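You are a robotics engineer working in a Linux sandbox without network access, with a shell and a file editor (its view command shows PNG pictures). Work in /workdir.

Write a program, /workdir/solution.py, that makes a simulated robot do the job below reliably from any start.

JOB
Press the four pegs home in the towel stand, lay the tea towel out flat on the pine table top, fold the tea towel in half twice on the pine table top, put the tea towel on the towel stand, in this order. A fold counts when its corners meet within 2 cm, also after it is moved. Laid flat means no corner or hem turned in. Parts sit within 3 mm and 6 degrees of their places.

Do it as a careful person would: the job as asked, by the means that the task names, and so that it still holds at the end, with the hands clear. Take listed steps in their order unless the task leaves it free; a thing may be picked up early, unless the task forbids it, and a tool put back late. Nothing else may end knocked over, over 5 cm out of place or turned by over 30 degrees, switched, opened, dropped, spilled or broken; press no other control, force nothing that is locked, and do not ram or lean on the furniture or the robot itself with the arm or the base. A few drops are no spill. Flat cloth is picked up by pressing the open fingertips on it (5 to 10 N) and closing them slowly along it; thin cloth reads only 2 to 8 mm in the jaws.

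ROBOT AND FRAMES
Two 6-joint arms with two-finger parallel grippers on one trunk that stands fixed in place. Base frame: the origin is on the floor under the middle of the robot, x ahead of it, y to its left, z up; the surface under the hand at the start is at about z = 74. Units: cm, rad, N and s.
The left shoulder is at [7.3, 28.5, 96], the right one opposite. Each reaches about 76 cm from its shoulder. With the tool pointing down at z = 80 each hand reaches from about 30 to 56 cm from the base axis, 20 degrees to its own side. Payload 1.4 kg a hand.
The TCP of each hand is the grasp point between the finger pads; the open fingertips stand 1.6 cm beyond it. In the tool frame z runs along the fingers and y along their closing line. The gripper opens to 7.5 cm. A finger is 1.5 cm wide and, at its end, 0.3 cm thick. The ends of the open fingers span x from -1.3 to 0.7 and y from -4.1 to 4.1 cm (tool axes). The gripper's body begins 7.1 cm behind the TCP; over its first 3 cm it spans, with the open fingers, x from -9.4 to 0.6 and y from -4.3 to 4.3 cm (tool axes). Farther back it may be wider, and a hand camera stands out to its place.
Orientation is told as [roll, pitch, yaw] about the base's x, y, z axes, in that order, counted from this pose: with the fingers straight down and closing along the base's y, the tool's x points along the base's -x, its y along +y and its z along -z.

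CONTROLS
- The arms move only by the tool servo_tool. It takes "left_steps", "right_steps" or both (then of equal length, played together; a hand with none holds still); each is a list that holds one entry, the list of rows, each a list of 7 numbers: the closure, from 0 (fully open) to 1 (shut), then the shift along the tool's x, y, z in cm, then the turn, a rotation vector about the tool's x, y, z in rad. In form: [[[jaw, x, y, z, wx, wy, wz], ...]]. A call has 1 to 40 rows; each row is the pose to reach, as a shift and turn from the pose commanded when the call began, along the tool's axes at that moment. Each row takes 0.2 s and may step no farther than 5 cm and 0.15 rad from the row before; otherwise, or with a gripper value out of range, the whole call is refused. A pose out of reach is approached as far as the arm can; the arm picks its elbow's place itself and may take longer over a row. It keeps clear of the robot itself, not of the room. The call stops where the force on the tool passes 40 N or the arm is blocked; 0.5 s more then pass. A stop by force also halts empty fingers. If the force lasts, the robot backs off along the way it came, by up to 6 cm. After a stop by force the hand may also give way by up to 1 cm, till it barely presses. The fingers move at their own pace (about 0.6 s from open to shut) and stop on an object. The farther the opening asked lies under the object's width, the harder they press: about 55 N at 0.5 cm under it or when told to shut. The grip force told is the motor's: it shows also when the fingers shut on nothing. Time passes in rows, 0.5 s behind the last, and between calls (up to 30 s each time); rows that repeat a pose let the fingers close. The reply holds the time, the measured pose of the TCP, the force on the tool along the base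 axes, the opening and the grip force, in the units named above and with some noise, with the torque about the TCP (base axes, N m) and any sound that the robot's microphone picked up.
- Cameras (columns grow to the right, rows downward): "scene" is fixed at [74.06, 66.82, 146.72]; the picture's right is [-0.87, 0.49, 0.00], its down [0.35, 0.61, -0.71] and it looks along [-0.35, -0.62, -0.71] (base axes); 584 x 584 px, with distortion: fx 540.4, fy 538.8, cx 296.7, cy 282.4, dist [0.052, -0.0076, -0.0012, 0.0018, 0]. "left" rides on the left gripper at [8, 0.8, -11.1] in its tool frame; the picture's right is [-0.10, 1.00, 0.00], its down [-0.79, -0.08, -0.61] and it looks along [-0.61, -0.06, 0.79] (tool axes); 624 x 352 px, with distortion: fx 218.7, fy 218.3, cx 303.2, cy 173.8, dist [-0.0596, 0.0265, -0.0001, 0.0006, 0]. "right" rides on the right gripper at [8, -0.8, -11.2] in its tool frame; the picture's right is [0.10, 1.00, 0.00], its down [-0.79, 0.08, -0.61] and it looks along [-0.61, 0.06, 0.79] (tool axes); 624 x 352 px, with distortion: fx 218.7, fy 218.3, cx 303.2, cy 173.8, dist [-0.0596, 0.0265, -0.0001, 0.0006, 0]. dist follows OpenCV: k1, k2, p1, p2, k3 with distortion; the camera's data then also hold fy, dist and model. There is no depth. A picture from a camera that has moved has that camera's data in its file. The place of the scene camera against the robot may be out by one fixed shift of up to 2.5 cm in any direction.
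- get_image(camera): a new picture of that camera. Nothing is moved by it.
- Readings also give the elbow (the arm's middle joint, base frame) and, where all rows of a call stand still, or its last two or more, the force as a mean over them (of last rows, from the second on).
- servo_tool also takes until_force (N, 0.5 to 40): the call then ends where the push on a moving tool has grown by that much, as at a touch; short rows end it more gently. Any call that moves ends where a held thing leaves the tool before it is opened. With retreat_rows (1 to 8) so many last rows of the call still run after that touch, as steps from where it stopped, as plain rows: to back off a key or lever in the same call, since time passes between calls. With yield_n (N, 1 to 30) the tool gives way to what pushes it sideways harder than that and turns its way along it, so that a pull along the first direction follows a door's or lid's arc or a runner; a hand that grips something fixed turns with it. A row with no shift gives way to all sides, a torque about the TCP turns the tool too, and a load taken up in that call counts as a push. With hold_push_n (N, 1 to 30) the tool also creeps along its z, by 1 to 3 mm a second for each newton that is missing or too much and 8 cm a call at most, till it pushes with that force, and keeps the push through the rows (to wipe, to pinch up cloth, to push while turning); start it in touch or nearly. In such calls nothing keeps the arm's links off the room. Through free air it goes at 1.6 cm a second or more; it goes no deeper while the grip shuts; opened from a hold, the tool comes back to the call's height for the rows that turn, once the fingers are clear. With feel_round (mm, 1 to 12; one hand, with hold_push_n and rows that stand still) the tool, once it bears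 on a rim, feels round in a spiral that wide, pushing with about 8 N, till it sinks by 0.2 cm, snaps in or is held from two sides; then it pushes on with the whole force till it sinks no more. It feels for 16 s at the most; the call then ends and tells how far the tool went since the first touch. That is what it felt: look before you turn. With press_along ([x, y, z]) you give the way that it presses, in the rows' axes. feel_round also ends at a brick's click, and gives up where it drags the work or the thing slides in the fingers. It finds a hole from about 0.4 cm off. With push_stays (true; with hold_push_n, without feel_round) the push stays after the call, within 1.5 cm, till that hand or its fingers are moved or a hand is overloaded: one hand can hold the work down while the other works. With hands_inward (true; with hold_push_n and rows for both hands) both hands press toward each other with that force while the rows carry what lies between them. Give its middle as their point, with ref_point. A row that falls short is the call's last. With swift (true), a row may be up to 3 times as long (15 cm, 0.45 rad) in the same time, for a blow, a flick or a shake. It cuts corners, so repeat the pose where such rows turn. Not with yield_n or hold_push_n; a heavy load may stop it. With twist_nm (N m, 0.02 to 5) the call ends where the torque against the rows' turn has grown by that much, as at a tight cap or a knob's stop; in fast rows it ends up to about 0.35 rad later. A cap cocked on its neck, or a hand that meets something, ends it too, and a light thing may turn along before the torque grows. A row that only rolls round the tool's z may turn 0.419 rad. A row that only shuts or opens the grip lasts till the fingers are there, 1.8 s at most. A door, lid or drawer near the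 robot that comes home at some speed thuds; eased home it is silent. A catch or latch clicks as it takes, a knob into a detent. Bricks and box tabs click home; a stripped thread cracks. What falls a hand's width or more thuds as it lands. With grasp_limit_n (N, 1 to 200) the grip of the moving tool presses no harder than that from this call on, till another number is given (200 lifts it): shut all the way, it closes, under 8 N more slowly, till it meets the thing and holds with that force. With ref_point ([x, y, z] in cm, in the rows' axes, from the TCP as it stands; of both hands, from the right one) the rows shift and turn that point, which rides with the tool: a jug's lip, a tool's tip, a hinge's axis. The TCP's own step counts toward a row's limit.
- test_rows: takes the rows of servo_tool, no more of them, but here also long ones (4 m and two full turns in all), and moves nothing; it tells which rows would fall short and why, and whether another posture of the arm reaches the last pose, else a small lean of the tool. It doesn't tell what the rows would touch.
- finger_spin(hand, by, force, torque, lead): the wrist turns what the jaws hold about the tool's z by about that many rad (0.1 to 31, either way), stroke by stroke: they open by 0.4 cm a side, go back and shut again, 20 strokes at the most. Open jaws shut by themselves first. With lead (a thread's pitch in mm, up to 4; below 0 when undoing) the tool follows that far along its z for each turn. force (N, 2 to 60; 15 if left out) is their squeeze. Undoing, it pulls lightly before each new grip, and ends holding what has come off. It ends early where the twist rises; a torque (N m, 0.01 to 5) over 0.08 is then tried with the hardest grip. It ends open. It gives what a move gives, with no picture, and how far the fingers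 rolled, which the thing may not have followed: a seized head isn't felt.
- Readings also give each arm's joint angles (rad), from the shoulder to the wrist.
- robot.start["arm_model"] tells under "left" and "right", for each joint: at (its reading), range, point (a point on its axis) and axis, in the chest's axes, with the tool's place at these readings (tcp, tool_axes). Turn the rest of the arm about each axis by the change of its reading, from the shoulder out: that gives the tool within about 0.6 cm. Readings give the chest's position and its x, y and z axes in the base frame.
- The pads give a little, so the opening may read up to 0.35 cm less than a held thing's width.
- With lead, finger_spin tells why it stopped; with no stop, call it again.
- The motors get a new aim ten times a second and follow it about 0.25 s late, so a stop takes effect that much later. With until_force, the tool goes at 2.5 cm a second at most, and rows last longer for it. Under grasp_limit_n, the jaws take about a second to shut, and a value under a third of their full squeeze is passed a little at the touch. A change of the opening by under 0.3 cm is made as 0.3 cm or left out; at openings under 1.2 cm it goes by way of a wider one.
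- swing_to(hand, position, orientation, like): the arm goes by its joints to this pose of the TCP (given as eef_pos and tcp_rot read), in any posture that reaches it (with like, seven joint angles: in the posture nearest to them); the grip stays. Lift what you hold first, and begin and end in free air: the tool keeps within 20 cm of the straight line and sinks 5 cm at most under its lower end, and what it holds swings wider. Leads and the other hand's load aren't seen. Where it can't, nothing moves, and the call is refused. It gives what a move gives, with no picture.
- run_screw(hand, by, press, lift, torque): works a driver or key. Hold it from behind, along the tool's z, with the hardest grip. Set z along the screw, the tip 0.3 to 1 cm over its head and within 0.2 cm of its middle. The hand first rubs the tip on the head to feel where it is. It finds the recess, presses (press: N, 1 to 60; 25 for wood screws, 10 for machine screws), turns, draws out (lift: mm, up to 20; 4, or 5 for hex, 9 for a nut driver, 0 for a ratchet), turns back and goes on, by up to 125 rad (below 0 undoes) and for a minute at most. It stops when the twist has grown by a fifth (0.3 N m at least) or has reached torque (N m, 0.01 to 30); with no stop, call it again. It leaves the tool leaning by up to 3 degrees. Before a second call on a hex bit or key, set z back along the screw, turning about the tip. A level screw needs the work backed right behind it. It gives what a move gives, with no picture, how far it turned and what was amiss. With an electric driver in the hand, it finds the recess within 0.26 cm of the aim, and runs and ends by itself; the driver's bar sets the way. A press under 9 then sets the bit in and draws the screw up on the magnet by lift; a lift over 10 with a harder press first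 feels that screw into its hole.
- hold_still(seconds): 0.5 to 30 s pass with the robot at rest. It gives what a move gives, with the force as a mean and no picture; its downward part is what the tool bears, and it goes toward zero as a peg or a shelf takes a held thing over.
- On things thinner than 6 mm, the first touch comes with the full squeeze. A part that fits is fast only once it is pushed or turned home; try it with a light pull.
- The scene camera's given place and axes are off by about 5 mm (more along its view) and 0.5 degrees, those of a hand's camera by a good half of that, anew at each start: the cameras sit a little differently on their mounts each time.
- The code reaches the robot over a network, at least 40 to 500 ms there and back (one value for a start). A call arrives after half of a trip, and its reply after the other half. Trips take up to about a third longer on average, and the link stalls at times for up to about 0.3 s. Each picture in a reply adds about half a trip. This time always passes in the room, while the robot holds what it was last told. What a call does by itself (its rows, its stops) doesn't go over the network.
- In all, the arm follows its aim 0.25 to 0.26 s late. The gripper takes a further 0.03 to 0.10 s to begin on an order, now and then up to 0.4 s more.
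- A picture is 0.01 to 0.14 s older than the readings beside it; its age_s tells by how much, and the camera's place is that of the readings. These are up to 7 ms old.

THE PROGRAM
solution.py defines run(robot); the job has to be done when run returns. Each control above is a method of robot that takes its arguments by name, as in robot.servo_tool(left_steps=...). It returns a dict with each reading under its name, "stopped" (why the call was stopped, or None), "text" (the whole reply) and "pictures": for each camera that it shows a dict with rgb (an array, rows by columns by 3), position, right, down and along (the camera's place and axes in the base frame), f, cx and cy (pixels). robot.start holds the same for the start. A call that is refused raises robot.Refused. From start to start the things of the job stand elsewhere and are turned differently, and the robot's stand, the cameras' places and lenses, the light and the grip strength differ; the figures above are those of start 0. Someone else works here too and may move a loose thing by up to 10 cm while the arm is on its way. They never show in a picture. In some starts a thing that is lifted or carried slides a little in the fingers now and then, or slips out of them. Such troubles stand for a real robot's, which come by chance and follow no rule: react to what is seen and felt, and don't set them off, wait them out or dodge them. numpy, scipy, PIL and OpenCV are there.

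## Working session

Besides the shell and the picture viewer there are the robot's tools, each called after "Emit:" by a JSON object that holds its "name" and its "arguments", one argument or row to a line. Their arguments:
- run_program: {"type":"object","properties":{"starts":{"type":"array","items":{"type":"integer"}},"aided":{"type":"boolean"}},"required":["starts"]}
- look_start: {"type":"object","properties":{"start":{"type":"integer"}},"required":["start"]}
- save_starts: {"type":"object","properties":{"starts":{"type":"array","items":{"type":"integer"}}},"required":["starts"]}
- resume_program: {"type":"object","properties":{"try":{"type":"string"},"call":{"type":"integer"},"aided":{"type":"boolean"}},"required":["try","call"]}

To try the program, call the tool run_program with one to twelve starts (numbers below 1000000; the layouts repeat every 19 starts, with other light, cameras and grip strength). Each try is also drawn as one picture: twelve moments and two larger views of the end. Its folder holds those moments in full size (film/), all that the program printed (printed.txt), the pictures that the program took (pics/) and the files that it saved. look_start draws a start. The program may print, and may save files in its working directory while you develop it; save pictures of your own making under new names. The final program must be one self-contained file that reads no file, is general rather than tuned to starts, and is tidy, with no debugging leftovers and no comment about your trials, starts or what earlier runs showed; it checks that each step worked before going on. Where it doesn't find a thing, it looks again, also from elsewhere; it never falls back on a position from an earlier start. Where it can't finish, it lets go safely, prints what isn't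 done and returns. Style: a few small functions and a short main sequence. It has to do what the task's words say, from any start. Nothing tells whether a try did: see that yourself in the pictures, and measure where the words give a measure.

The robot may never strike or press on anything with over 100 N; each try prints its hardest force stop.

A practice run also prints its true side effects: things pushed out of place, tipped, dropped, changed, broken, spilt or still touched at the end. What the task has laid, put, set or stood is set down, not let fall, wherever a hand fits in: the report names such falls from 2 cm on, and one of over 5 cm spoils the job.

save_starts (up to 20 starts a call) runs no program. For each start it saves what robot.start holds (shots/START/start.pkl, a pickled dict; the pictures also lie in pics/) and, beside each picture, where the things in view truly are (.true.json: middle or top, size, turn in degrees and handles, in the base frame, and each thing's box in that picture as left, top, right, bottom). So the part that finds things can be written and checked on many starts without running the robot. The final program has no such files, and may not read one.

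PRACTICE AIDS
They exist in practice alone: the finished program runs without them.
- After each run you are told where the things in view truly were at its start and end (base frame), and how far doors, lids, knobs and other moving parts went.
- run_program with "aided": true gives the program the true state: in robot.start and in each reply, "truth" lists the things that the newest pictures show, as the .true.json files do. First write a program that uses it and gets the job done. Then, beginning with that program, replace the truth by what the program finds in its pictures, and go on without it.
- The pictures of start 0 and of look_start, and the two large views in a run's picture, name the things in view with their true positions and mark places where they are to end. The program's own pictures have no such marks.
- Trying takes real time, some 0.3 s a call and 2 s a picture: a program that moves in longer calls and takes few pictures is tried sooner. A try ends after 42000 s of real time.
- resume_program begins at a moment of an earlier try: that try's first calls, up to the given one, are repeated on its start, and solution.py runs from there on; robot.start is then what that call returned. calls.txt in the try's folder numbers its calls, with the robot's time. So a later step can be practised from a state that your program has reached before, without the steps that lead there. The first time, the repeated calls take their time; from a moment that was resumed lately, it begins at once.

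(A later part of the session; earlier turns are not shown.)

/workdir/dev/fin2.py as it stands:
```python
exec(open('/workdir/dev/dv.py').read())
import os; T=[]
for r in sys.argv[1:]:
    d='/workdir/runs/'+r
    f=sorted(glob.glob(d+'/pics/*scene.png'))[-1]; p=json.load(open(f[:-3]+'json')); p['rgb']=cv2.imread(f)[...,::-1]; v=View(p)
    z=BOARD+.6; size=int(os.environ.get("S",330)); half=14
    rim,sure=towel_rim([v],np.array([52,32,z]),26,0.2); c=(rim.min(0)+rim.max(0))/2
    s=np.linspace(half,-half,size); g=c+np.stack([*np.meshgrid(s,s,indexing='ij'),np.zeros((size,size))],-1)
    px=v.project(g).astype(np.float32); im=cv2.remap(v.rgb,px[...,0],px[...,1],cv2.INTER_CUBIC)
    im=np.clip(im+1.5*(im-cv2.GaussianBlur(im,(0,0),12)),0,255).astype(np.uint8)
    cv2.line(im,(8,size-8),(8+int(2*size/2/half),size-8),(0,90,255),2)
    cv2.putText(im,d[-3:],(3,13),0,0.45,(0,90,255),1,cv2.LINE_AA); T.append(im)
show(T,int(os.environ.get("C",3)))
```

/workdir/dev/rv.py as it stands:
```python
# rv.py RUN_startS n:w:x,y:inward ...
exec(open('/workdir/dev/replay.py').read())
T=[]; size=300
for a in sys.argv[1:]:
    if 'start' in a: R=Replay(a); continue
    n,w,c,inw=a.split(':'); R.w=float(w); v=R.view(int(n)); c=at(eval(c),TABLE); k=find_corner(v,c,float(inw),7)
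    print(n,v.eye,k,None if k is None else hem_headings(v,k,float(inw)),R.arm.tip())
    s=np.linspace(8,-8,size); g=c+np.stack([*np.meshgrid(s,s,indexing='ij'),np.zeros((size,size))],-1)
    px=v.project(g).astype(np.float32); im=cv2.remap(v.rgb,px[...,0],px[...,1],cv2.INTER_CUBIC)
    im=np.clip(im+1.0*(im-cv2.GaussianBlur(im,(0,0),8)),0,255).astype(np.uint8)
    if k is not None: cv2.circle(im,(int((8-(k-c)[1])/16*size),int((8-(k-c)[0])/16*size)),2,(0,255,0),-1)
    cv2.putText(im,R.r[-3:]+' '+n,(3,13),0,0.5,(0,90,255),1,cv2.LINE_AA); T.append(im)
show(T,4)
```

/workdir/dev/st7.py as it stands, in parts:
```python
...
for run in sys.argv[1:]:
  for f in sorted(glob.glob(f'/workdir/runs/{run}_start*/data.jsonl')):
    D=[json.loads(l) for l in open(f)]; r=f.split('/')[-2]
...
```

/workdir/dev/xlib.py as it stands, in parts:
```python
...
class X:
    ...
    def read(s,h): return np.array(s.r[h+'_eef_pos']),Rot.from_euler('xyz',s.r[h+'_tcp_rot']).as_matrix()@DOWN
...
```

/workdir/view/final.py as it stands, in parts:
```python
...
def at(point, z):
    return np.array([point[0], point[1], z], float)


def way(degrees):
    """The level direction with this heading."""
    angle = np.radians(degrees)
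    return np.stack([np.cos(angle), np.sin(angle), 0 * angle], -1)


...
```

Emit:
{"name": "run_program", "arguments": {
  "starts": [359,360,361,362,363,364,365,366,367,368,369,370]
}}

```text
start 359: the program ran to its end; ended at 825 s after 573 calls; force stops 0; side effects: none; picture: runs/172_start359/film.png
truly, at the start (base frame, cm): towel stand middle [49.2, 34.2, 74.8], turned -74.0 degrees; pine peg middle [37.0, -23.4, 77.4], turned -89.0 degrees; pine peg middle [37.1, -28.6, 77.4], turned -89.0 degrees; pine peg middle [37.1, -33.8, 77.4], turned -89.0 degrees; pine peg middle [37.2, -39.0, 77.4], turned -89.0 degrees; tea towel middle [58.4, -30.1, 75.2], its own corners [[44.1, -16.2, 74.1], [46.0, -40.5, 74.1], [71.2, -42.8, 74.1], [70.9, -19.5, 74.1]], 48% lying open; pine table top top [69.5, 40.0, 74.0], turned -90.0 degrees; towel stand top [49.2, 34.2, 75.7], turned -74.0 degrees; peg tray middle [37.1, -31.2, 74.6], turned -89.0 degrees
truly, at the end (base frame, cm): towel stand middle [49.0, 34.2, 74.8], turned -74.0 degrees; pine peg middle [64.0, 25.8, 77.5], turned -23.0 degrees; pine peg middle [57.4, 49.3, 77.5], turned 9.0 degrees; pine peg middle [33.9, 42.7, 77.5], turned 31.0 degrees; pine peg middle [40.5, 19.2, 77.5], turned -6.0 degrees; tea towel middle [49.4, 34.8, 76.2], its own corners [[38.8, 28.8, 76.3], [38.5, 28.7, 75.9], [38.2, 29.2, 75.9], [39.1, 29.0, 76.2]], 27% lying open; pine table top top [69.5, 40.0, 74.0], turned -90.0 degrees; towel stand top [49.0, 34.2, 75.7], turned -74.0 degrees; peg tray middle [37.1, -31.2, 74.6], turned -89.0 degrees

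start 360: the program ran to its end; ended at 940 s after 548 calls; force stops 0; side effects: none; picture: runs/172_start360/film.png
truly, at the start (base frame, cm): towel stand middle [51.1, 36.0, 74.8], turned -68.0 degrees; pine peg middle [37.5, -20.9, 77.4], turned -89.0 degrees; pine peg middle [37.6, -26.1, 77.4], turned -89.0 degrees; pine peg middle [37.7, -31.3, 77.4], turned -89.0 degrees; pine peg middle [37.8, -36.5, 77.4], turned -89.0 degrees; tea towel middle [58.4, -30.1, 75.2], its own corners [[44.1, -16.2, 74.1], [46.0, -40.5, 74.1], [71.2, -42.8, 74.1], [70.9, -19.5, 74.1]], 48% lying open; pine table top top [69.5, 40.0, 74.0], turned -90.0 degrees; towel stand top [51.1, 36.0, 75.7], turned -68.0 degrees; peg tray middle [37.7, -28.7, 74.6], turned -89.0 degrees
truly, at the end (base frame, cm): towel stand middle [50.9, 35.9, 74.8], turned -68.0 degrees; pine peg middle [66.8, 29.2, 77.5], turned -23.0 degrees; pine peg middle [57.6, 51.8, 77.5], turned 8.0 degrees; pine peg middle [35.0, 42.6, 77.5], turned 18.0 degrees; pine peg middle [44.1, 20.0, 77.5], turned -8.0 degrees; tea towel middle [50.6, 36.6, 76.2], its own corners [[41.2, 29.0, 76.3], [41.4, 28.2, 75.8], [41.0, 28.8, 76.0], [41.5, 28.5, 76.1]], 27% lying open; pine table top top [69.5, 40.0, 74.0], turned -90.0 degrees; towel stand top [50.9, 35.9, 75.7], turned -68.0 degrees; peg tray middle [37.7, -28.7, 74.6], turned -89.0 degrees

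start 361: the program ran to its end; ended at 889 s after 557 calls; force stops 0; side effects: none; picture: runs/172_start361/film.png
truly, at the start (base frame, cm): towel stand middle [47.8, 27.0, 74.8], turned -93.0 degrees; pine peg middle [35.9, -19.9, 77.4], turned -88.0 degrees; pine peg middle [36.2, -25.0, 77.4], turned -88.0 degrees; pine peg middle [36.4, -30.2, 77.4], turned -88.0 degrees; pine peg middle [36.6, -35.4, 77.4], turned -88.0 degrees; tea towel middle [58.4, -30.1, 75.2], its own corners [[44.1, -16.2, 74.1], [46.0, -40.5, 74.1], [71.2, -42.8, 74.1], [70.9, -19.5, 74.1]], 48% lying open; pine table top top [69.5, 40.0, 74.0], turned -90.0 degrees; towel stand top [47.8, 27.0, 75.7], turned -93.0 degrees; peg tray middle [36.3, -27.6, 74.6], turned -88.0 degrees
truly, at the end (base frame, cm): towel stand middle [47.8, 27.1, 74.8], turned -93.0 degrees; pine peg middle [59.2, 14.2, 77.5], turned -39.0 degrees; pine peg middle [60.7, 38.5, 77.5], turned -7.0 degrees; pine peg middle [36.3, 40.0, 77.5], turned 13.0 degrees; pine peg middle [34.7, 15.8, 77.5], turned -20.0 degrees; tea towel middle [49.0, 27.0, 76.4], its own corners [[37.8, 27.6, 75.9], [38.9, 25.9, 76.0], [37.5, 26.3, 75.8], [37.5, 26.4, 76.0]], 26% lying open; pine table top top [69.5, 40.0, 74.0], turned -90.0 degrees; towel stand top [47.8, 27.1, 75.7], turned -93.0 degrees; peg tray middle [36.3, -27.6, 74.6], turned -88.0 degrees

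start 362: the program ran to its end; ended at 884 s after 551 calls; force stops 0; side effects: none; picture: runs/172_start362/film.png
truly, at the start (base frame, cm): towel stand middle [51.6, 34.0, 74.8], turned -111.0 degrees; pine peg middle [37.6, -23.8, 77.4], turned -94.0 degrees; pine peg middle [37.2, -29.0, 77.4], turned -94.0 degrees; pine peg middle [36.9, -34.2, 77.4], turned -94.0 degrees; pine peg middle [36.5, -39.4, 77.4], turned -94.0 degrees; tea towel middle [58.4, -30.1, 75.2], its own corners [[44.1, -16.2, 74.1], [46.0, -40.5, 74.1], [71.2, -42.8, 74.1], [70.9, -19.5, 74.1]], 48% lying open; pine table top top [69.5, 40.0, 74.0], turned -90.0 degrees; towel stand top [51.6, 34.0, 75.7], turned -111.0 degrees; peg tray middle [37.1, -31.6, 74.6], turned -94.0 degrees
truly, at the end (base frame, cm): towel stand middle [50.7, 33.8, 74.8], turned -111.0 degrees; pine peg middle [43.7, 49.6, 77.5], turned 5.0 degrees; pine peg middle [66.5, 40.9, 77.5], turned -6.0 degrees; pine peg middle [34.9, 26.8, 77.5], turned 3.0 degrees; pine peg middle [57.8, 18.1, 77.5], turned -5.0 degrees; tea towel middle [51.0, 34.8, 76.4], its own corners [[39.4, 31.0, 76.1], [40.3, 33.0, 75.8], [39.1, 31.4, 75.8], [38.8, 31.3, 75.9]], 27% lying open; pine table top top [69.5, 40.0, 74.0], turned -90.0 degrees; towel stand top [50.7, 33.8, 75.7], turned -111.0 degrees; peg tray middle [37.1, -31.6, 74.6], turned -94.0 degrees

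start 363: the program ran to its end; ended at 807 s after 551 calls; force stops 0; side effects: none; picture: runs/172_start363/film.png
truly, at the start (base frame, cm): towel stand middle [49.7, 41.4, 74.8], turned -82.0 degrees; pine peg middle [37.3, -19.6, 77.4], turned -95.0 degrees; pine peg middle [36.9, -24.8, 77.4], turned -95.0 degrees; pine peg middle [36.5, -30.0, 77.4], turned -95.0 degrees; pine peg middle [36.0, -35.2, 77.4], turned -95.0 degrees; tea towel middle [58.4, -30.1, 75.2], its own corners [[44.1, -16.2, 74.1], [46.0, -40.5, 74.1], [71.2, -42.8, 74.1], [70.9, -19.5, 74.1]], 48% lying open; pine table top top [69.5, 40.0, 74.0], turned -90.0 degrees; towel stand top [49.7, 41.4, 75.7], turned -82.0 degrees; peg tray middle [36.7, -27.4, 74.6], turned -95.0 degrees
truly, at the end (base frame, cm): towel stand middle [49.6, 41.4, 74.8], turned -82.0 degrees; pine peg middle [63.4, 31.0, 77.5], turned -22.0 degrees; pine peg middle [60.0, 55.1, 77.5], turned 7.0 degrees; pine peg middle [35.8, 51.8, 77.5], turned 22.0 degrees; pine peg middle [39.2, 27.6, 77.5], turned -1.0 degrees; tea towel middle [49.4, 42.3, 76.3], its own corners [[38.6, 36.1, 76.2], [38.9, 36.2, 75.8], [38.5, 36.7, 75.9], [38.6, 36.4, 76.0]], 27% lying open; pine table top top [69.5, 40.0, 74.0], turned -90.0 degrees; towel stand top [49.6, 41.4, 75.7], turned -82.0 degrees; peg tray middle [36.7, -27.4, 74.6], turned -94.0 degrees

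start 364: the program ran to its end; ended at 908 s after 524 calls; force stops 0; side effects: none; picture: runs/172_start364/film.png
truly, at the start (base frame, cm): towel stand middle [51.1, 34.1, 74.8], turned -65.0 degrees; pine peg middle [35.9, -23.4, 77.4], turned -89.0 degrees; pine peg middle [36.0, -28.6, 77.4], turned -89.0 degrees; pine peg middle [36.1, -33.8, 77.4], turned -89.0 degrees; pine peg middle [36.2, -39.0, 77.4], turned -89.0 degrees; tea towel middle [58.4, -30.1, 75.2], its own corners [[44.1, -16.2, 74.1], [46.0, -40.5, 74.1], [71.2, -42.8, 74.1], [70.9, -19.5, 74.1]], 48% lying open; pine table top top [69.5, 40.0, 74.0], turned -90.0 degrees; towel stand top [51.1, 34.1, 75.7], turned -65.0 degrees; peg tray middle [36.0, -31.2, 74.6], turned -89.0 degrees
truly, at the end (base frame, cm): towel stand middle [51.1, 34.1, 74.8], turned -65.0 degrees; pine peg middle [34.9, 40.1, 77.5], turned 3.0 degrees; pine peg middle [57.0, 50.3, 77.5], turned 10.0 degrees; pine peg middle [67.3, 28.1, 77.5], turned 1.0 degrees; pine peg middle [45.1, 17.9, 77.6], turned -5.0 degrees; tea towel middle [52.3, 34.1, 76.2], its own corners [[42.4, 26.9, 76.3], [42.3, 27.2, 75.8], [41.9, 27.2, 76.0], [42.0, 27.0, 76.1]], 27% lying open; pine table top top [69.5, 40.0, 74.0], turned -90.0 degrees; towel stand top [51.1, 34.1, 75.7], turned -65.0 degrees; peg tray middle [36.0, -31.2, 74.6], turned -89.0 degrees

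start 365: the program ran to its end; ended at 815 s after 573 calls; force stops 0; side effects: none; picture: runs/172_start365/film.png
truly, at the start (base frame, cm): towel stand middle [52.1, 24.2, 74.8], turned -116.0 degrees; pine peg middle [36.4, -20.9, 77.4], turned -86.0 degrees; pine peg middle [36.8, -26.1, 77.4], turned -86.0 degrees; pine peg middle [37.2, -31.3, 77.4], turned -86.0 degrees; pine peg middle [37.5, -36.5, 77.4], turned -86.0 degrees; tea towel middle [58.4, -30.1, 75.2], its own corners [[44.1, -16.2, 74.1], [46.0, -40.5, 74.1], [71.2, -42.8, 74.1], [70.9, -19.5, 74.1]], 48% lying open; pine table top top [69.5, 40.0, 74.0], turned -90.0 degrees; towel stand top [52.1, 24.2, 75.7], turned -116.0 degrees; peg tray middle [37.0, -28.7, 74.6], turned -86.0 degrees
truly, at the end (base frame, cm): towel stand middle [51.8, 24.1, 74.8], turned -116.0 degrees; pine peg middle [35.5, 18.5, 77.5], turned -42.0 degrees; pine peg middle [46.2, 40.5, 77.5], turned 0.0 degrees; pine peg middle [68.2, 29.8, 77.5], turned 7.0 degrees; pine peg middle [57.4, 7.8, 77.5], turned -14.0 degrees; tea towel middle [53.6, 23.4, 76.3], its own corners [[41.4, 26.0, 76.2], [42.0, 25.1, 75.8], [41.5, 26.1, 75.8], [41.3, 25.5, 76.1]], 27% lying open; pine table top top [69.5, 40.0, 74.0], turned -90.0 degrees; towel stand top [51.8, 24.1, 75.7], turned -116.0 degrees; peg tray middle [37.0, -28.7, 74.6], turned -86.0 degrees

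start 366: the program ran to its end; ended at 929 s after 576 calls; force stops 0; side effects: none; picture: runs/172_start366/film.png
truly, at the start (base frame, cm): towel stand middle [49.5, 34.2, 74.8], turned -69.0 degrees; pine peg middle [38.3, -23.5, 77.4], turned -93.0 degrees; pine peg middle [38.0, -28.7, 77.4], turned -93.0 degrees; pine peg middle [37.7, -33.9, 77.4], turned -93.0 degrees; pine peg middle [37.4, -39.1, 77.4], turned -93.0 degrees; tea towel middle [58.4, -30.1, 75.2], its own corners [[44.1, -16.2, 74.1], [46.0, -40.5, 74.1], [71.2, -42.8, 74.1], [70.9, -19.5, 74.1]], 48% lying open; pine table top top [69.5, 40.0, 74.0], turned -90.0 degrees; towel stand top [49.5, 34.2, 75.7], turned -69.0 degrees; peg tray middle [37.8, -31.3, 74.6], turned -93.0 degrees
truly, at the end (base frame, cm): towel stand middle [49.5, 34.2, 74.8], turned -69.0 degrees; pine peg middle [33.7, 41.3, 77.5], turned 4.0 degrees; pine peg middle [56.6, 50.0, 77.5], turned 7.0 degrees; pine peg middle [65.2, 27.2, 77.5], turned -6.0 degrees; pine peg middle [42.4, 18.5, 77.5], turned -5.0 degrees; tea towel middle [50.3, 34.3, 76.4], its own corners [[39.4, 28.4, 76.1], [40.5, 27.7, 75.8], [39.5, 28.6, 76.0], [39.7, 28.1, 76.0]], 26% lying open; pine table top top [69.5, 40.0, 74.0], turned -90.0 degrees; towel stand top [49.5, 34.2, 75.7], turned -69.0 degrees; peg tray middle [37.8, -31.3, 74.6], turned -93.0 degrees

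start 367: the program ran to its end; ended at 774 s after 536 calls; force stops 0; side effects: none; picture: runs/172_start367/film.png
truly, at the start (base frame, cm): towel stand middle [50.0, 33.9, 74.8], turned -97.0 degrees; pine peg middle [35.8, -19.5, 77.4], turned -89.0 degrees; pine peg middle [35.9, -24.7, 77.4], turned -89.0 degrees; pine peg middle [36.0, -29.9, 77.4], turned -89.0 degrees; pine peg middle [36.0, -35.1, 77.4], turned -89.0 degrees; tea towel middle [58.4, -30.1, 75.2], its own corners [[44.1, -16.2, 74.1], [46.0, -40.5, 74.1], [71.2, -42.8, 74.1], [70.9, -19.5, 74.1]], 48% lying open; pine table top top [69.5, 40.0, 74.0], turned -90.0 degrees; towel stand top [50.0, 33.9, 75.7], turned -97.0 degrees; peg tray middle [35.9, -27.3, 74.6], turned -89.0 degrees
truly, at the end (base frame, cm): towel stand middle [49.6, 34.0, 74.8], turned -96.0 degrees; pine peg middle [60.4, 20.6, 77.5], turned -33.0 degrees; pine peg middle [63.0, 44.8, 77.5], turned -6.0 degrees; pine peg middle [38.7, 47.4, 77.5], turned 19.0 degrees; pine peg middle [36.1, 23.1, 77.5], turned -7.0 degrees; tea towel middle [48.9, 34.6, 76.5], its own corners [[37.9, 30.9, 76.0], [38.2, 33.4, 75.8], [37.8, 31.8, 75.8], [37.4, 31.9, 75.9]], 24% lying open; pine table top top [69.5, 40.0, 74.0], turned -90.0 degrees; towel stand top [49.6, 34.0, 75.7], turned -96.0 degrees; peg tray middle [35.9, -27.3, 74.6], turned -89.0 degrees

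start 368: the program ran to its end; ended at 937 s after 561 calls; force stops 0; side effects: none; picture: runs/172_start368/film.png
truly, at the start (base frame, cm): towel stand middle [48.9, 41.0, 74.8], turned -74.0 degrees; pine peg middle [37.4, -23.5, 77.4], turned -94.0 degrees; pine peg middle [37.1, -28.7, 77.4], turned -94.0 degrees; pine peg middle [36.8, -33.9, 77.4], turned -94.0 degrees; pine peg middle [36.5, -39.1, 77.4], turned -94.0 degrees; tea towel middle [58.4, -30.1, 75.2], its own corners [[44.1, -16.2, 74.1], [46.0, -40.5, 74.1], [71.2, -42.8, 74.1], [70.9, -19.5, 74.1]], 48% lying open; pine table top top [69.5, 40.0, 74.0], turned -90.0 degrees; towel stand top [48.9, 41.0, 75.7], turned -74.0 degrees; peg tray middle [37.0, -31.3, 74.6], turned -94.0 degrees
truly, at the end (base frame, cm): towel stand middle [48.8, 41.0, 74.8], turned -74.0 degrees; pine peg middle [33.7, 49.3, 77.5], turned 15.0 degrees; pine peg middle [57.2, 56.1, 77.5], turned 13.0 degrees; pine peg middle [64.0, 32.7, 77.5], turned -1.0 degrees; pine peg middle [40.5, 25.8, 77.5], turned 1.0 degrees; tea towel middle [49.4, 42.1, 76.7], its own corners [[39.0, 35.1, 76.3], [39.1, 36.3, 75.8], [39.0, 36.4, 76.0], [38.8, 36.4, 76.1]], 25% lying open; pine table top top [69.5, 40.0, 74.0], turned -90.0 degrees; towel stand top [48.8, 41.0, 75.7], turned -74.0 degrees; peg tray middle [36.9, -31.3, 74.6], turned -94.0 degrees

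start 369: the program ran to its end; ended at 958 s after 542 calls; force stops 0; side effects: none; picture: runs/172_start369/film.png
truly, at the start (base frame, cm): towel stand middle [50.2, 30.3, 74.8], turned -72.0 degrees; pine peg middle [37.4, -20.1, 77.4], turned -91.0 degrees; pine peg middle [37.3, -25.3, 77.4], turned -91.0 degrees; pine peg middle [37.3, -30.5, 77.4], turned -91.0 degrees; pine peg middle [37.2, -35.7, 77.4], turned -91.0 degrees; tea towel middle [58.4, -30.1, 75.2], its own corners [[44.1, -16.2, 74.1], [46.0, -40.5, 74.1], [71.2, -42.8, 74.1], [70.9, -19.5, 74.1]], 48% lying open; pine table top top [69.5, 40.0, 74.0], turned -90.0 degrees; towel stand top [50.2, 30.3, 75.7], turned -72.0 degrees; peg tray middle [37.3, -27.9, 74.6], turned -91.0 degrees
truly, at the end (base frame, cm): towel stand middle [49.9, 30.3, 74.8], turned -72.0 degrees; pine peg middle [34.5, 38.2, 77.5], turned -5.0 degrees; pine peg middle [57.8, 45.6, 77.5], turned -1.0 degrees; pine peg middle [65.2, 22.3, 77.5], turned -13.0 degrees; pine peg middle [42.1, 14.8, 77.6], turned -17.0 degrees; tea towel middle [49.7, 30.9, 76.3], its own corners [[39.5, 24.0, 76.2], [40.2, 24.6, 75.8], [39.4, 23.9, 75.9], [39.5, 23.5, 76.0]], 27% lying open; pine table top top [69.5, 40.0, 74.0], turned -90.0 degrees; towel stand top [49.9, 30.3, 75.7], turned -72.0 degrees; peg tray middle [37.3, -27.9, 74.6], turned -91.0 degrees

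start 370: the program ran to its end; ended at 873 s after 546 calls; force stops 0; side effects: none; picture: runs/172_start370/film.png
truly, at the start (base frame, cm): towel stand middle [50.0, 35.6, 74.8], turned -95.0 degrees; pine peg middle [37.8, -24.1, 77.4], turned -89.0 degrees; pine peg middle [37.9, -29.3, 77.4], turned -89.0 degrees; pine peg middle [38.0, -34.5, 77.4], turned -89.0 degrees; pine peg middle [38.1, -39.7, 77.4], turned -89.0 degrees; tea towel middle [58.4, -30.1, 75.2], its own corners [[44.1, -16.2, 74.1], [46.0, -40.5, 74.1], [71.2, -42.8, 74.1], [70.9, -19.5, 74.1]], 48% lying open; pine table top top [69.5, 40.0, 74.0], turned -90.0 degrees; towel stand top [50.0, 35.6, 75.7], turned -95.0 degrees; peg tray middle [37.9, -31.9, 74.6], turned -89.0 degrees
truly, at the end (base frame, cm): towel stand middle [49.8, 35.5, 74.8], turned -95.0 degrees; pine peg middle [63.0, 46.6, 77.5], turned -2.0 degrees; pine peg middle [38.7, 48.7, 77.5], turned 21.0 degrees; pine peg middle [60.9, 22.3, 77.5], turned -5.0 degrees; pine peg middle [36.6, 24.4, 77.5], turned 1.0 degrees; tea towel middle [49.8, 36.5, 76.2], its own corners [[37.7, 32.6, 76.3], [38.0, 32.6, 75.8], [38.0, 33.0, 75.9], [38.4, 34.1, 76.2]], 27% lying open; pine table top top [69.5, 40.0, 74.0], turned -90.0 degrees; towel stand top [49.8, 35.5, 75.7], turned -95.0 degrees; peg tray middle [37.9, -31.9, 74.6], turned -89.0 degrees
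```

```bash
cd /workdir; cat >> dev/ends.txt <<'E'
359 [[38.8, 28.8, 76.3], [38.5, 28.7, 75.9], [38.2, 29.2, 75.9], [39.1, 29.0, 76.2]]
360 [[41.2, 29.0, 76.3], [41.4, 28.2, 75.8], [41.0, 28.8, 76.0], [41.5, 28.5, 76.1]]
361 [[37.8, 27.6, 75.9], [38.9, 25.9, 76.0], [37.5, 26.3, 75.8], [37.5, 26.4, 76.0]]
362 [[39.4, 31.0, 76.1], [40.3, 33.0, 75.8], [39.1, 31.4, 75.8], [38.8, 31.3, 75.9]]
363 [[38.6, 36.1, 76.2], [38.9, 36.2, 75.8], [38.5, 36.7, 75.9], [38.6, 36.4, 76.0]]
364 [[42.4, 26.9, 76.3], [42.3, 27.2, 75.8], [41.9, 27.2, 76.0], [42.0, 27.0, 76.1]]
365 [[41.4, 26.0, 76.2], [42.0, 25.1, 75.8], [41.5, 26.1, 75.8], [41.3, 25.5, 76.1]]
366 [[39.4, 28.4, 76.1], [40.5, 27.7, 75.8], [39.5, 28.6, 76.0], [39.7, 28.1, 76.0]]
367 [[37.9, 30.9, 76.0], [38.2, 33.4, 75.8], [37.8, 31.8, 75.8], [37.4, 31.9, 75.9]]
368 [[39.0, 35.1, 76.3], [39.1, 36.3, 75.8], [39.0, 36.4, 76.0], [38.8, 36.4, 76.1]]
369 [[39.5, 24.0, 76.2], [40.2, 24.6, 75.8], [39.4, 23.9, 75.9], [39.5, 23.5, 76.0]]
370 [[37.7, 32.6, 76.3], [38.0, 32.6, 75.8], [38.0, 33.0, 75.9], [38.4, 34.1, 76.2]]
E
python3 dev/st5.py 347 | tail -21; S=300 C=4 python3 dev/fin2.py $(for s in $(seq 359 370); do echo 172_start$s; done)
```

```text
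    357 15 [ 1.0 -2.1 -0.1  0.0 -0.9  1.0] 2.53
    358 16 [-0.1 -0.2  0.6 -0.2  0.4  0.6] 0.91
    359 17 [-0.2 -0.3  0.5 -0.4  0.6  0.2] 0.92
    360 18 [-0.4  0.4  0.5 -0.5  0.1  0.3] 0.82
    361  0 [-0.6  1.1  1.3  0.6 -1.0  0.3] 2.02
    362  1 [ 0.7  0.1 -0.0  2.0  0.2 -1.2] 2.27
    363  2 [ 0.1 -0.3  0.6 -0.3 -0.0 -0.2] 0.64
    364  3 [ 0.4 -0.0  0.4  0.1  0.2 -0.2] 0.58
    365  4 [-0.3  0.4  1.1 -0.2 -0.4 -0.2] 1.12
    366  5 [-0.4  0.2  1.2 -0.6 -0.5 -0.0] 1.35
    367  6 [ 1.0 -0.5 -0.6  1.5  0.4 -1.2] 2.52
    368  7 [ 0.7 -1.1  0.1 -0.1  0.1 -0.6] 1.32
    369  8 [-0.2  0.5  0.5  0.9 -0.1 -0.6] 1.3
    370  9 [ 0.3 -1.6  0.2 -0.3 -0.3  0.5] 1.66
mean [ 0.08 -0.12  0.54  0.07 -0.05 -0.16] sd [ 0.41  0.74  0.47  0.65  0.43  0.58]
[[ 1.00 -0.68 -0.85  0.46  0.08 -0.27]
 [-0.68  1.00  0.67  0.14  0.05 -0.08]
 [-0.85  0.67  1.00 -0.47 -0.21  0.33]
 [ 0.46  0.14 -0.47  1.00 -0.06 -0.42]
 [ 0.08  0.05 -0.21 -0.06  1.00 -0.48]
 [-0.27 -0.08  0.33 -0.42 -0.48  1.00]]
```

View /workdir/view/a.png

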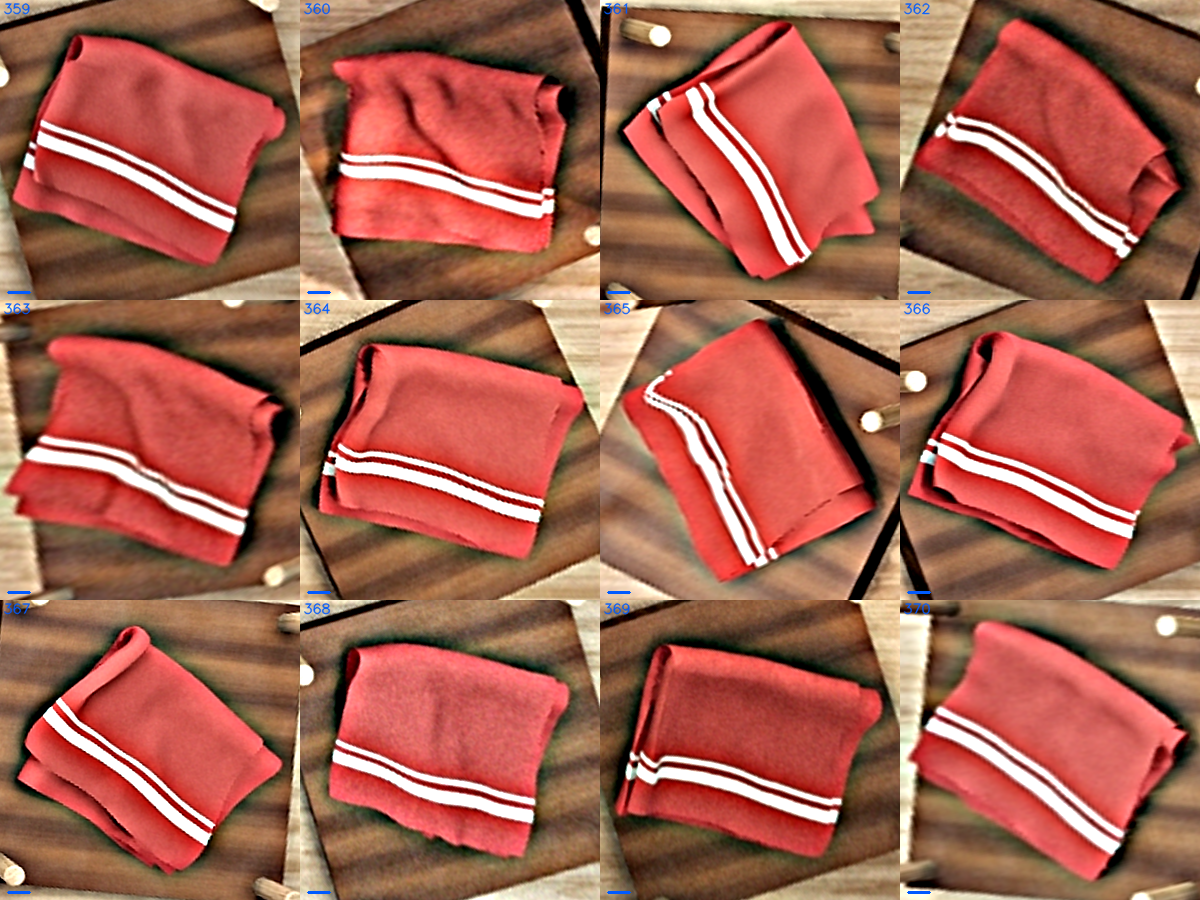

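```bash
cd /workdir; for s in 361 362 367; do ls runs/172_start$s/pics | grep png | tail -32 | tr '\n' ' ' | sed 's/.png//g'; echo; done; cat dev/fin.py;  python3 dev/fin.py 172 -5 22 300 4 a
```

```text
373_scene 374_scene 377_right 380_right 393_right 400_right 407_right 430_left 438_left 456_left 458_right 462_left 464_right 468_left 470_right 495_scene 498_right 507_right 520_right 525_left 533_right 535_left 538_right 552_left 560_scene 561_scene 564_left 573_left 586_left 588_scene 597_left 605_scene 
354_scene 357_right 360_right 373_right 380_right 389_right 410_left 419_left 439_left 441_right 446_left 448_right 451_left 453_right 476_scene 479_right 487_right 500_right 505_left 513_right 515_left 518_right 531_left 539_scene 540_scene 543_left 551_left 559_left 579_left 581_scene 590_left 598_scene 
351_scene 354_right 357_right 371_right 378_right 398_left 409_left 429_left 431_right 435_left 437_right 441_left 443_right 467_scene 470_right 478_right 491_right 496_left 504_right 506_left 510_right 521_left 529_scene 531_scene 534_scene 537_left 545_left 558_left 560_scene 569_left 578_scene 580_scene 
exec(open('/workdir/dev/dv.py').read())
run,idx,half,size,cols=sys.argv[1],int(sys.argv[2]),float(sys.argv[3]),int(sys.argv[4]),int(sys.argv[5])
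T=[]
for d in sorted(glob.glob(f'/workdir/runs/{run}_start*')):
    f=sorted(glob.glob(d+'/pics/*scene.png'))[idx]; p=json.load(open(f[:-3]+'json')); p['rgb']=cv2.imread(f)[...,::-1]; v=View(p)
    z=BOARD+.6 if idx==-1 else TABLE
    rim,sure=towel_rim([v],np.array([62,8,z]),66,0.2); c=(rim.min(0)+rim.max(0))/2
    s=np.linspace(half,-half,size); g=c+np.stack([*np.meshgrid(s,s,indexing='ij'),np.zeros((size,size))],-1)
    px=v.project(g).astype(np.float32); im=cv2.remap(v.rgb.astype(np.uint8),px[...,0],px[...,1],cv2.INTER_CUBIC)
    r=find_towel([v],z); print(d[-3:],f[-13:-10],None if r is None else (norm(r[0]-np.roll(r[0],-1,0)),round(r[1]/1360,3)))
    cv2.putText(im,d[-3:],(3,13),0,0.45,(0,90,255),1,cv2.LINE_AA); T.append(im)
show(T,cols,sys.argv[6])
359 509 (array([18.63, 34.37, 19.9 , 34.61]), 0.502)
360 477 (array([19.76, 33.76, 19.83, 33.95]), 0.506)
361 495 (array([19.33, 34.12, 19.6 , 34.22]), 0.497)
362 476 (array([19.7 , 33.92, 20.75, 33.36]), 0.526)
363 476 (array([19.52, 34.83, 19.8 , 34.91]), 0.516)
364 462 (array([19.06, 34.27, 20.13, 34.17]), 0.505)
365 499 (array([19.42, 34.09, 19.5 , 34.27]), 0.51)
366 573 (array([21.2 , 11.45, 20.63, 15.94]), 0.227)
367 531 (array([17.8 , 16.46, 18.44, 15.62]), 0.225)
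368 549 (array([20.81, 16.38, 20.67, 15.81]), 0.257)
369 478 (array([19.25, 33.75, 19.97, 33.79]), 0.5)
370 481 (array([19.5 , 34.08, 19.77, 34.62]), 0.506)
```

View /workdir/view/a.png

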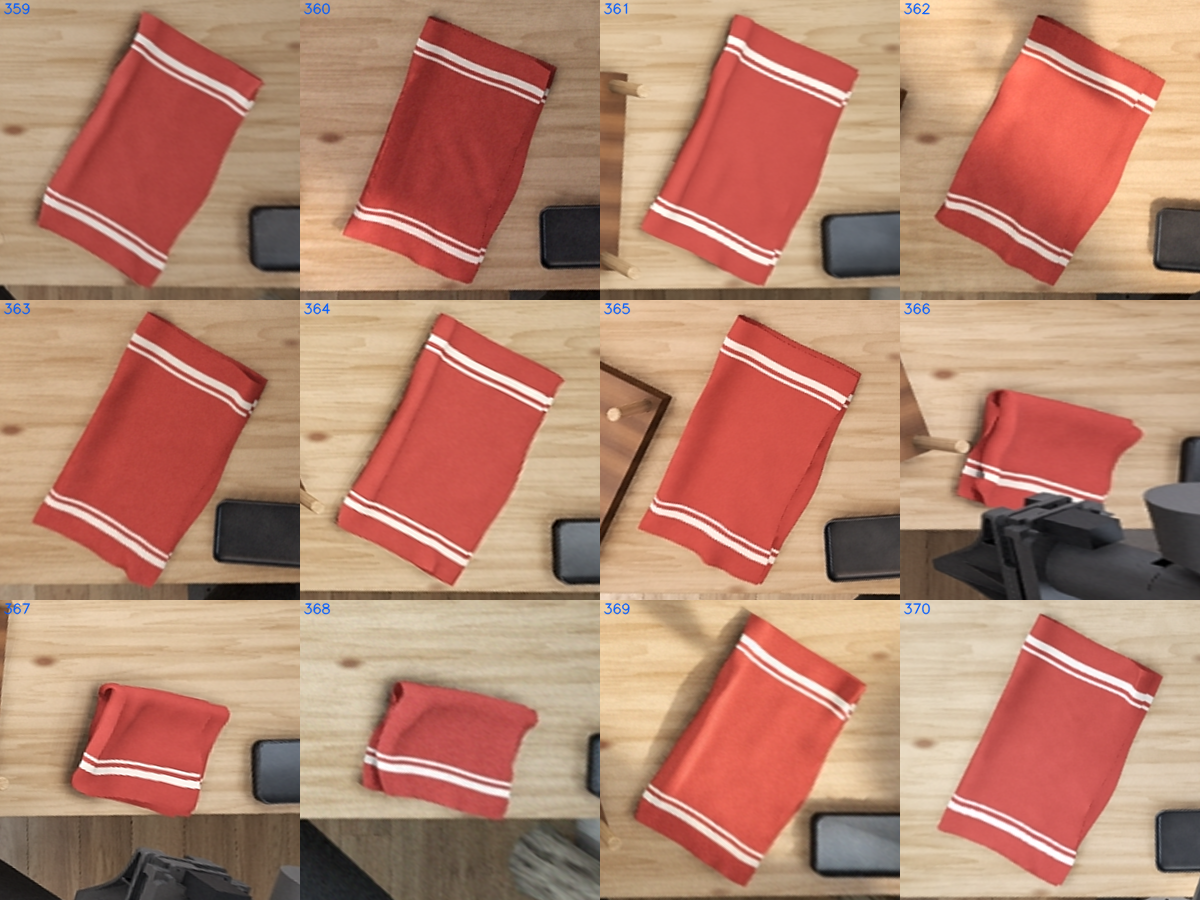

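Emit:
{"name": "save_starts", "arguments": {
  "starts": [359,360,361,362,363,364,365,366,367,368,369,370,342,343,346]
}}

```text
shots/359: start.pkl, pics/000_scene.true.json, pics/000_right.true.json, pics/000_left.true.json
shots/360: start.pkl, pics/000_scene.true.json, pics/000_right.true.json, pics/000_left.true.json
shots/361: start.pkl, pics/000_scene.true.json, pics/000_right.true.json, pics/000_left.true.json
shots/362: start.pkl, pics/000_scene.true.json, pics/000_right.true.json, pics/000_left.true.json
shots/363: start.pkl, pics/000_scene.true.json, pics/000_right.true.json, pics/000_left.true.json
shots/364: start.pkl, pics/000_scene.true.json, pics/000_right.true.json, pics/000_left.true.json
shots/365: start.pkl, pics/000_scene.true.json, pics/000_right.true.json, pics/000_left.true.json
shots/366: start.pkl, pics/000_scene.true.json, pics/000_right.true.json, pics/000_left.true.json
shots/367: start.pkl, pics/000_scene.true.json, pics/000_right.true.json, pics/000_left.true.json
shots/368: start.pkl, pics/000_scene.true.json, pics/000_right.true.json, pics/000_left.true.json
shots/369: start.pkl, pics/000_scene.true.json, pics/000_right.true.json, pics/000_left.true.json
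shots/370: start.pkl, pics/000_scene.true.json, pics/000_right.true.json, pics/000_left.true.json
shots/342: start.pkl, pics/000_scene.true.json, pics/000_right.true.json, pics/000_left.true.json
shots/343: start.pkl, pics/000_scene.true.json, pics/000_right.true.json, pics/000_left.true.json
shots/346: start.pkl, pics/000_scene.true.json, pics/000_right.true.json, pics/000_left.true.json
```

```bash
cd /workdir; cat > dev/st8.py <<'E'
exec(open('/workdir/dev/dv.py').read())
np.set_printoptions(precision=2,sign=' ',floatmode='fixed')
X=[];Y=[]
for run in sys.argv[1:]:
  for f in sorted(glob.glob(f'/workdir/runs/{run}_start*/data.jsonl')):
    D=[json.loads(l) for l in open(f)]; r=f.split('/')[-2]
    i0=[i for i,d in enumerate(D) if d['kind']=='tl0' and d['fold']==1]
    if not i0: continue
    d0=D[i0[-1]]; tl=[d for d in D[i0[-1]:] if d['kind']=='tl' and d['fold']==1]
    cs=[d for d in D[:i0[-1]] if d['kind']=='corner'][-2:]
    ir=[d for d in D if d['kind']=='iron1']
    if not ir or cs[1]['found'] is None: continue
    seen=at(cs[1]['found'],0); P=np.array([d['P'] for d in tl]); tags=[d['tag'] for d in tl]; s=tags.index('settled')
    L=np.array(tl[s]['R']); Lt=at(d0['Rt'],0)
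    rows=np.array([P[0,2]-seen,P[s,2]-P[0,2],P[-1,2]-P[s,2],Lt-seen,L-Lt,P[s,1]-L,P[-1,1]-P[s,1],P[-1,1]-P[-1,2]])
    u=way(d0['course']); w=way(d0['course']+90)
    X.append([*rows@u,ir[-1]['BC'][0]]); Y.append([*rows@w,ir[-1]['BC'][1]]); print(r[-3:],'%2d'%(int(r[-3:])%19),np.array(X[-1]),np.array(Y[-1])[[0,3,5,6,8]],P[s,1,2],P[-1,1,2],seen[:2])
for X in (X,Y):
    X=np.array(X); print('Cerr Cmove Clater aim handmiss inhand flop BC BCironed'); print(X.mean(0),X.std(0),np.corrcoef(X.T)[-1],sep='\n')
E
python3 dev/st8.py 137 157; python3 dev/rv.py 172_start361 407:3.75:48,-45:45 464:0.2:62,-19:115 470:0.2:62,-19:115 538:0.3:31,-8:31 172_start362 389:3.75:48,-45:45 448:0.2:62,-19:115 453:0.2:62,-19:115 518:0.3:31,-8:31 172_start367 378:3.75:48,-45:45 437:0.2:62,-19:115 443:0.2:62,-19:115 510:0.3:31,-8:31
```

```text
287  2 [ 0.38 -3.14 -0.04  1.19  0.08 -0.39 -3.09  0.57  0.66] [ 0.06  0.34  0.02  0.53  0.79] 3.0 0.7 [ 60.52 -20.18]
288  3 [-0.47 -0.13 -0.13  1.37  0.16 -1.39 -0.74  0.13  0.13] [ 0.29  0.36  0.49 -1.14 -0.06] 3.2 0.6 [ 61.34 -20.26]
289  4 [-0.41 -0.38  0.00  1.43  0.00 -1.32 -0.62  0.29  0.26] [-0.11  0.51  0.32 -0.71  0.50] 3.0 1.1 [ 62.02 -21.08]
290  5 [-0.16 -0.04  0.00  1.70  0.00 -1.15 -0.48  0.27  0.27] [-0.04  0.49  0.49 -0.72  0.42] 3.0 1.0 [ 61.12 -20.44]
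291  6 [-0.02 -0.28  0.00  1.65  0.01 -1.04 -0.78  0.15  0.15] [ 0.29  0.45  0.53 -0.49  0.48] 3.2 0.4 [ 60.88 -21.48]
292  7 [-0.93 -0.22 -0.33  1.42  0.04 -1.63 -1.16  0.15  0.24] [ 0.77  0.39  0.97 -0.33  0.20] 3.2 0.6 [ 61.15 -20.41]
293  8 [ 0.25 -0.60 -0.03  1.46  0.01 -0.60 -1.09  0.17  0.17] [-0.18  0.64  0.30 -0.87  0.47] 3.1 0.3 [ 62.55 -20.98]
294  9 [-0.11 -2.66 -0.09  1.35  0.04 -0.92 -2.45  0.89  0.99] [ 0.14  0.49  0.21 -1.17 -0.40] 3.3 0.9 [ 62.37 -20.54]
295 10 [-0.51 -0.56  0.00  1.55 -0.02 -0.84 -0.93  0.83  0.89] [ 0.26  0.28  0.32 -0.37  0.47] 2.9 0.3 [ 60.53 -21.32]
296 11 [-0.83 -0.19  0.00  1.63 -0.07 -1.43 -0.34  0.81  1.00] [ 0.30  0.49  0.61 -0.54  0.46] 2.4 1.0 [ 61.16 -19.92]
297 12 [-0.19 -2.24 -0.35  1.36  0.01 -0.72 -2.35  1.07  1.07] [ 0.10  0.51  0.28 -0.86 -0.07] 3.3 1.2 [ 63.25 -19.45]
298 13 [ 0.07 -2.82 -0.04  1.29  0.06 -0.86 -2.30  0.97  0.93] [ 0.15  0.39  0.14 -0.16  0.37] 3.0 0.8 [ 61.91 -18.72]
259 12 [-0.51 -2.34 -0.16  1.32  0.03 -0.70 -2.16  1.49  1.39] [ 0.22  0.25  0.62 -1.11  0.24] 2.2 0.3 [ 63.37 -18.28]
269  3 [-0.16 -2.66 -0.16  1.21  0.08 -0.71 -2.91  0.66  0.66] [ 0.47  0.53  0.31 -0.16  0.55] 3.1 0.9 [ 63.30 -19.00]
273  7 [-0.45 -1.99 -0.75  1.23 -0.00 -1.05 -2.99  0.38  0.44] [ 0.39  0.16  0.90  0.60  1.12] 2.7 0.8 [ 62.22 -18.71]
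281 15 [-0.78 -2.25 -0.19  1.30  0.06 -1.15 -2.27  1.14  1.11] [ 0.51  0.35  0.81 -1.09 -0.15] 2.7 0.7 [ 60.63 -19.73]
283 17 [ 0.13 -2.53 -0.06  1.57  0.01 -1.08 -2.33  0.63  0.63] [ 0.08  0.43  0.49 -0.91  0.32] 3.0 0.6 [ 62.13 -19.95]
295 10 [-0.49 -2.79 -0.13  1.46  0.02 -0.83 -2.53  1.53  1.53] [ 0.40  0.36  0.45 -0.13  0.49] 2.8 0.6 [ 62.55 -19.69]
296 11 [-0.90 -0.50  0.00  1.14 -0.01 -1.19 -0.50  0.83  0.89] [ 0.15  0.18  0.59 -0.08  0.76] 2.7 0.6 [ 61.55 -19.61]
305  1 [-0.51 -2.21 -0.33  1.26  0.18 -0.73 -3.23  0.54  0.41] [-0.02  0.30  0.20 -0.00  1.13] 3.2 0.8 [ 61.57 -19.22]
310  6 [-0.31 -1.01  0.00  1.33  0.10 -1.47 -0.91  0.37  0.47] [ 0.92  0.21  0.98 -0.43  0.48] 3.0 0.8 [ 62.27 -20.91]
318 14 [-0.51 -0.88 -0.13  1.49 -0.03 -1.06 -0.88  1.04  1.20] [ 0.62  0.46  0.63 -0.51  0.52] 2.8 0.5 [ 62.05 -19.92]
323  0 [-0.11 -2.55 -0.17  1.34  0.12 -0.94 -2.76  0.60  0.51] [-0.11  0.38  0.07  0.33  1.09] 2.9 0.9 [ 60.64 -22.75]
329  6 [-0.07 -3.78  0.09  1.48  0.35 -0.91 -0.86  3.82 -0.40] [ 0.04  0.29  0.57 -1.62  1.66] 3.2 3.1 [ 61.96 -19.44]
Cerr Cmove Clater aim handmiss inhand flop BC BCironed
[-0.32 -1.61 -0.12  1.40  0.05 -1.00 -1.69  0.81  0.65]
[ 0.35  1.15  0.17  0.15  0.08  0.30  0.97  0.74  0.45]
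[-0.28 -0.20 -0.10 -0.18 -0.55  0.22 -0.31  0.05  1.00]
Cerr Cmove Clater aim handmiss inhand flop BC BCironed
[ 0.24  0.01  0.06  0.38  0.32  0.47 -0.50  0.37  0.49]
[ 0.27  0.18  0.17  0.12  0.24  0.26  0.55  0.38  0.44]
[-0.24  0.30  0.16 -0.39  0.39 -0.06  0.40  0.62  1.00]
407 [ 43.61 -44.52  93.06] [ 48.64 -46.58  74.  ] [ 12.2  106.56] [ 53.09 -48.3   82.  ]
464 [48.06 -7.06 92.68] [ 61.91 -20.02  74.  ] [ 67.81 166.86] [61.15 -7.61 85.27]
470 [49.67 -6.87 91.46] [ 61.54 -21.03  74.  ] [ 63.43 163.98] [63.53 -6.89 85.59]
538 [ 27.39 -15.78  88.91] [29.77 -7.62 74.  ] [-24.33  76.31] [33.73 -7.46 78.09]
389 [ 43.66 -44.89  93.41] [ 48.54 -47.27  74.  ] [ 12.68 105.12] [ 53.07 -48.78  82.39]
448 [47.69 -6.26 93.51] [ 61.3  -19.07  74.  ] [ 64.01 162.94] [60.55 -6.84 85.79]
453 [50.17 -5.81 92.12] [ 61.22 -20.24  74.  ] [ 60.57 160.14] [63.9  -6.24 86.08]
518 [ 27.42 -17.17  88.89] [29.85 -9.04 74.  ] [-17.89  81.29] [33.73 -8.92 78.06]
378 [ 44.08 -45.07  93.55] [ 48.46 -46.87  74.  ] [ 11.04 106.56] [ 53.07 -48.81  82.15]
437 [47.87 -6.4  93.83] [ 62.15 -18.69  74.  ] [ 68.29 166.54] [60.54 -6.7  85.84]
443 [50.36 -5.45 92.11] [ 61.87 -20.4   74.  ] [ 63.43 161.85] [63.94 -5.48 85.76]
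510 [ 27.64 -15.24  88.9 ] [30.09 -7.36 74.  ] [-18.72  88.88] [34.03 -7.13 78.04]
```

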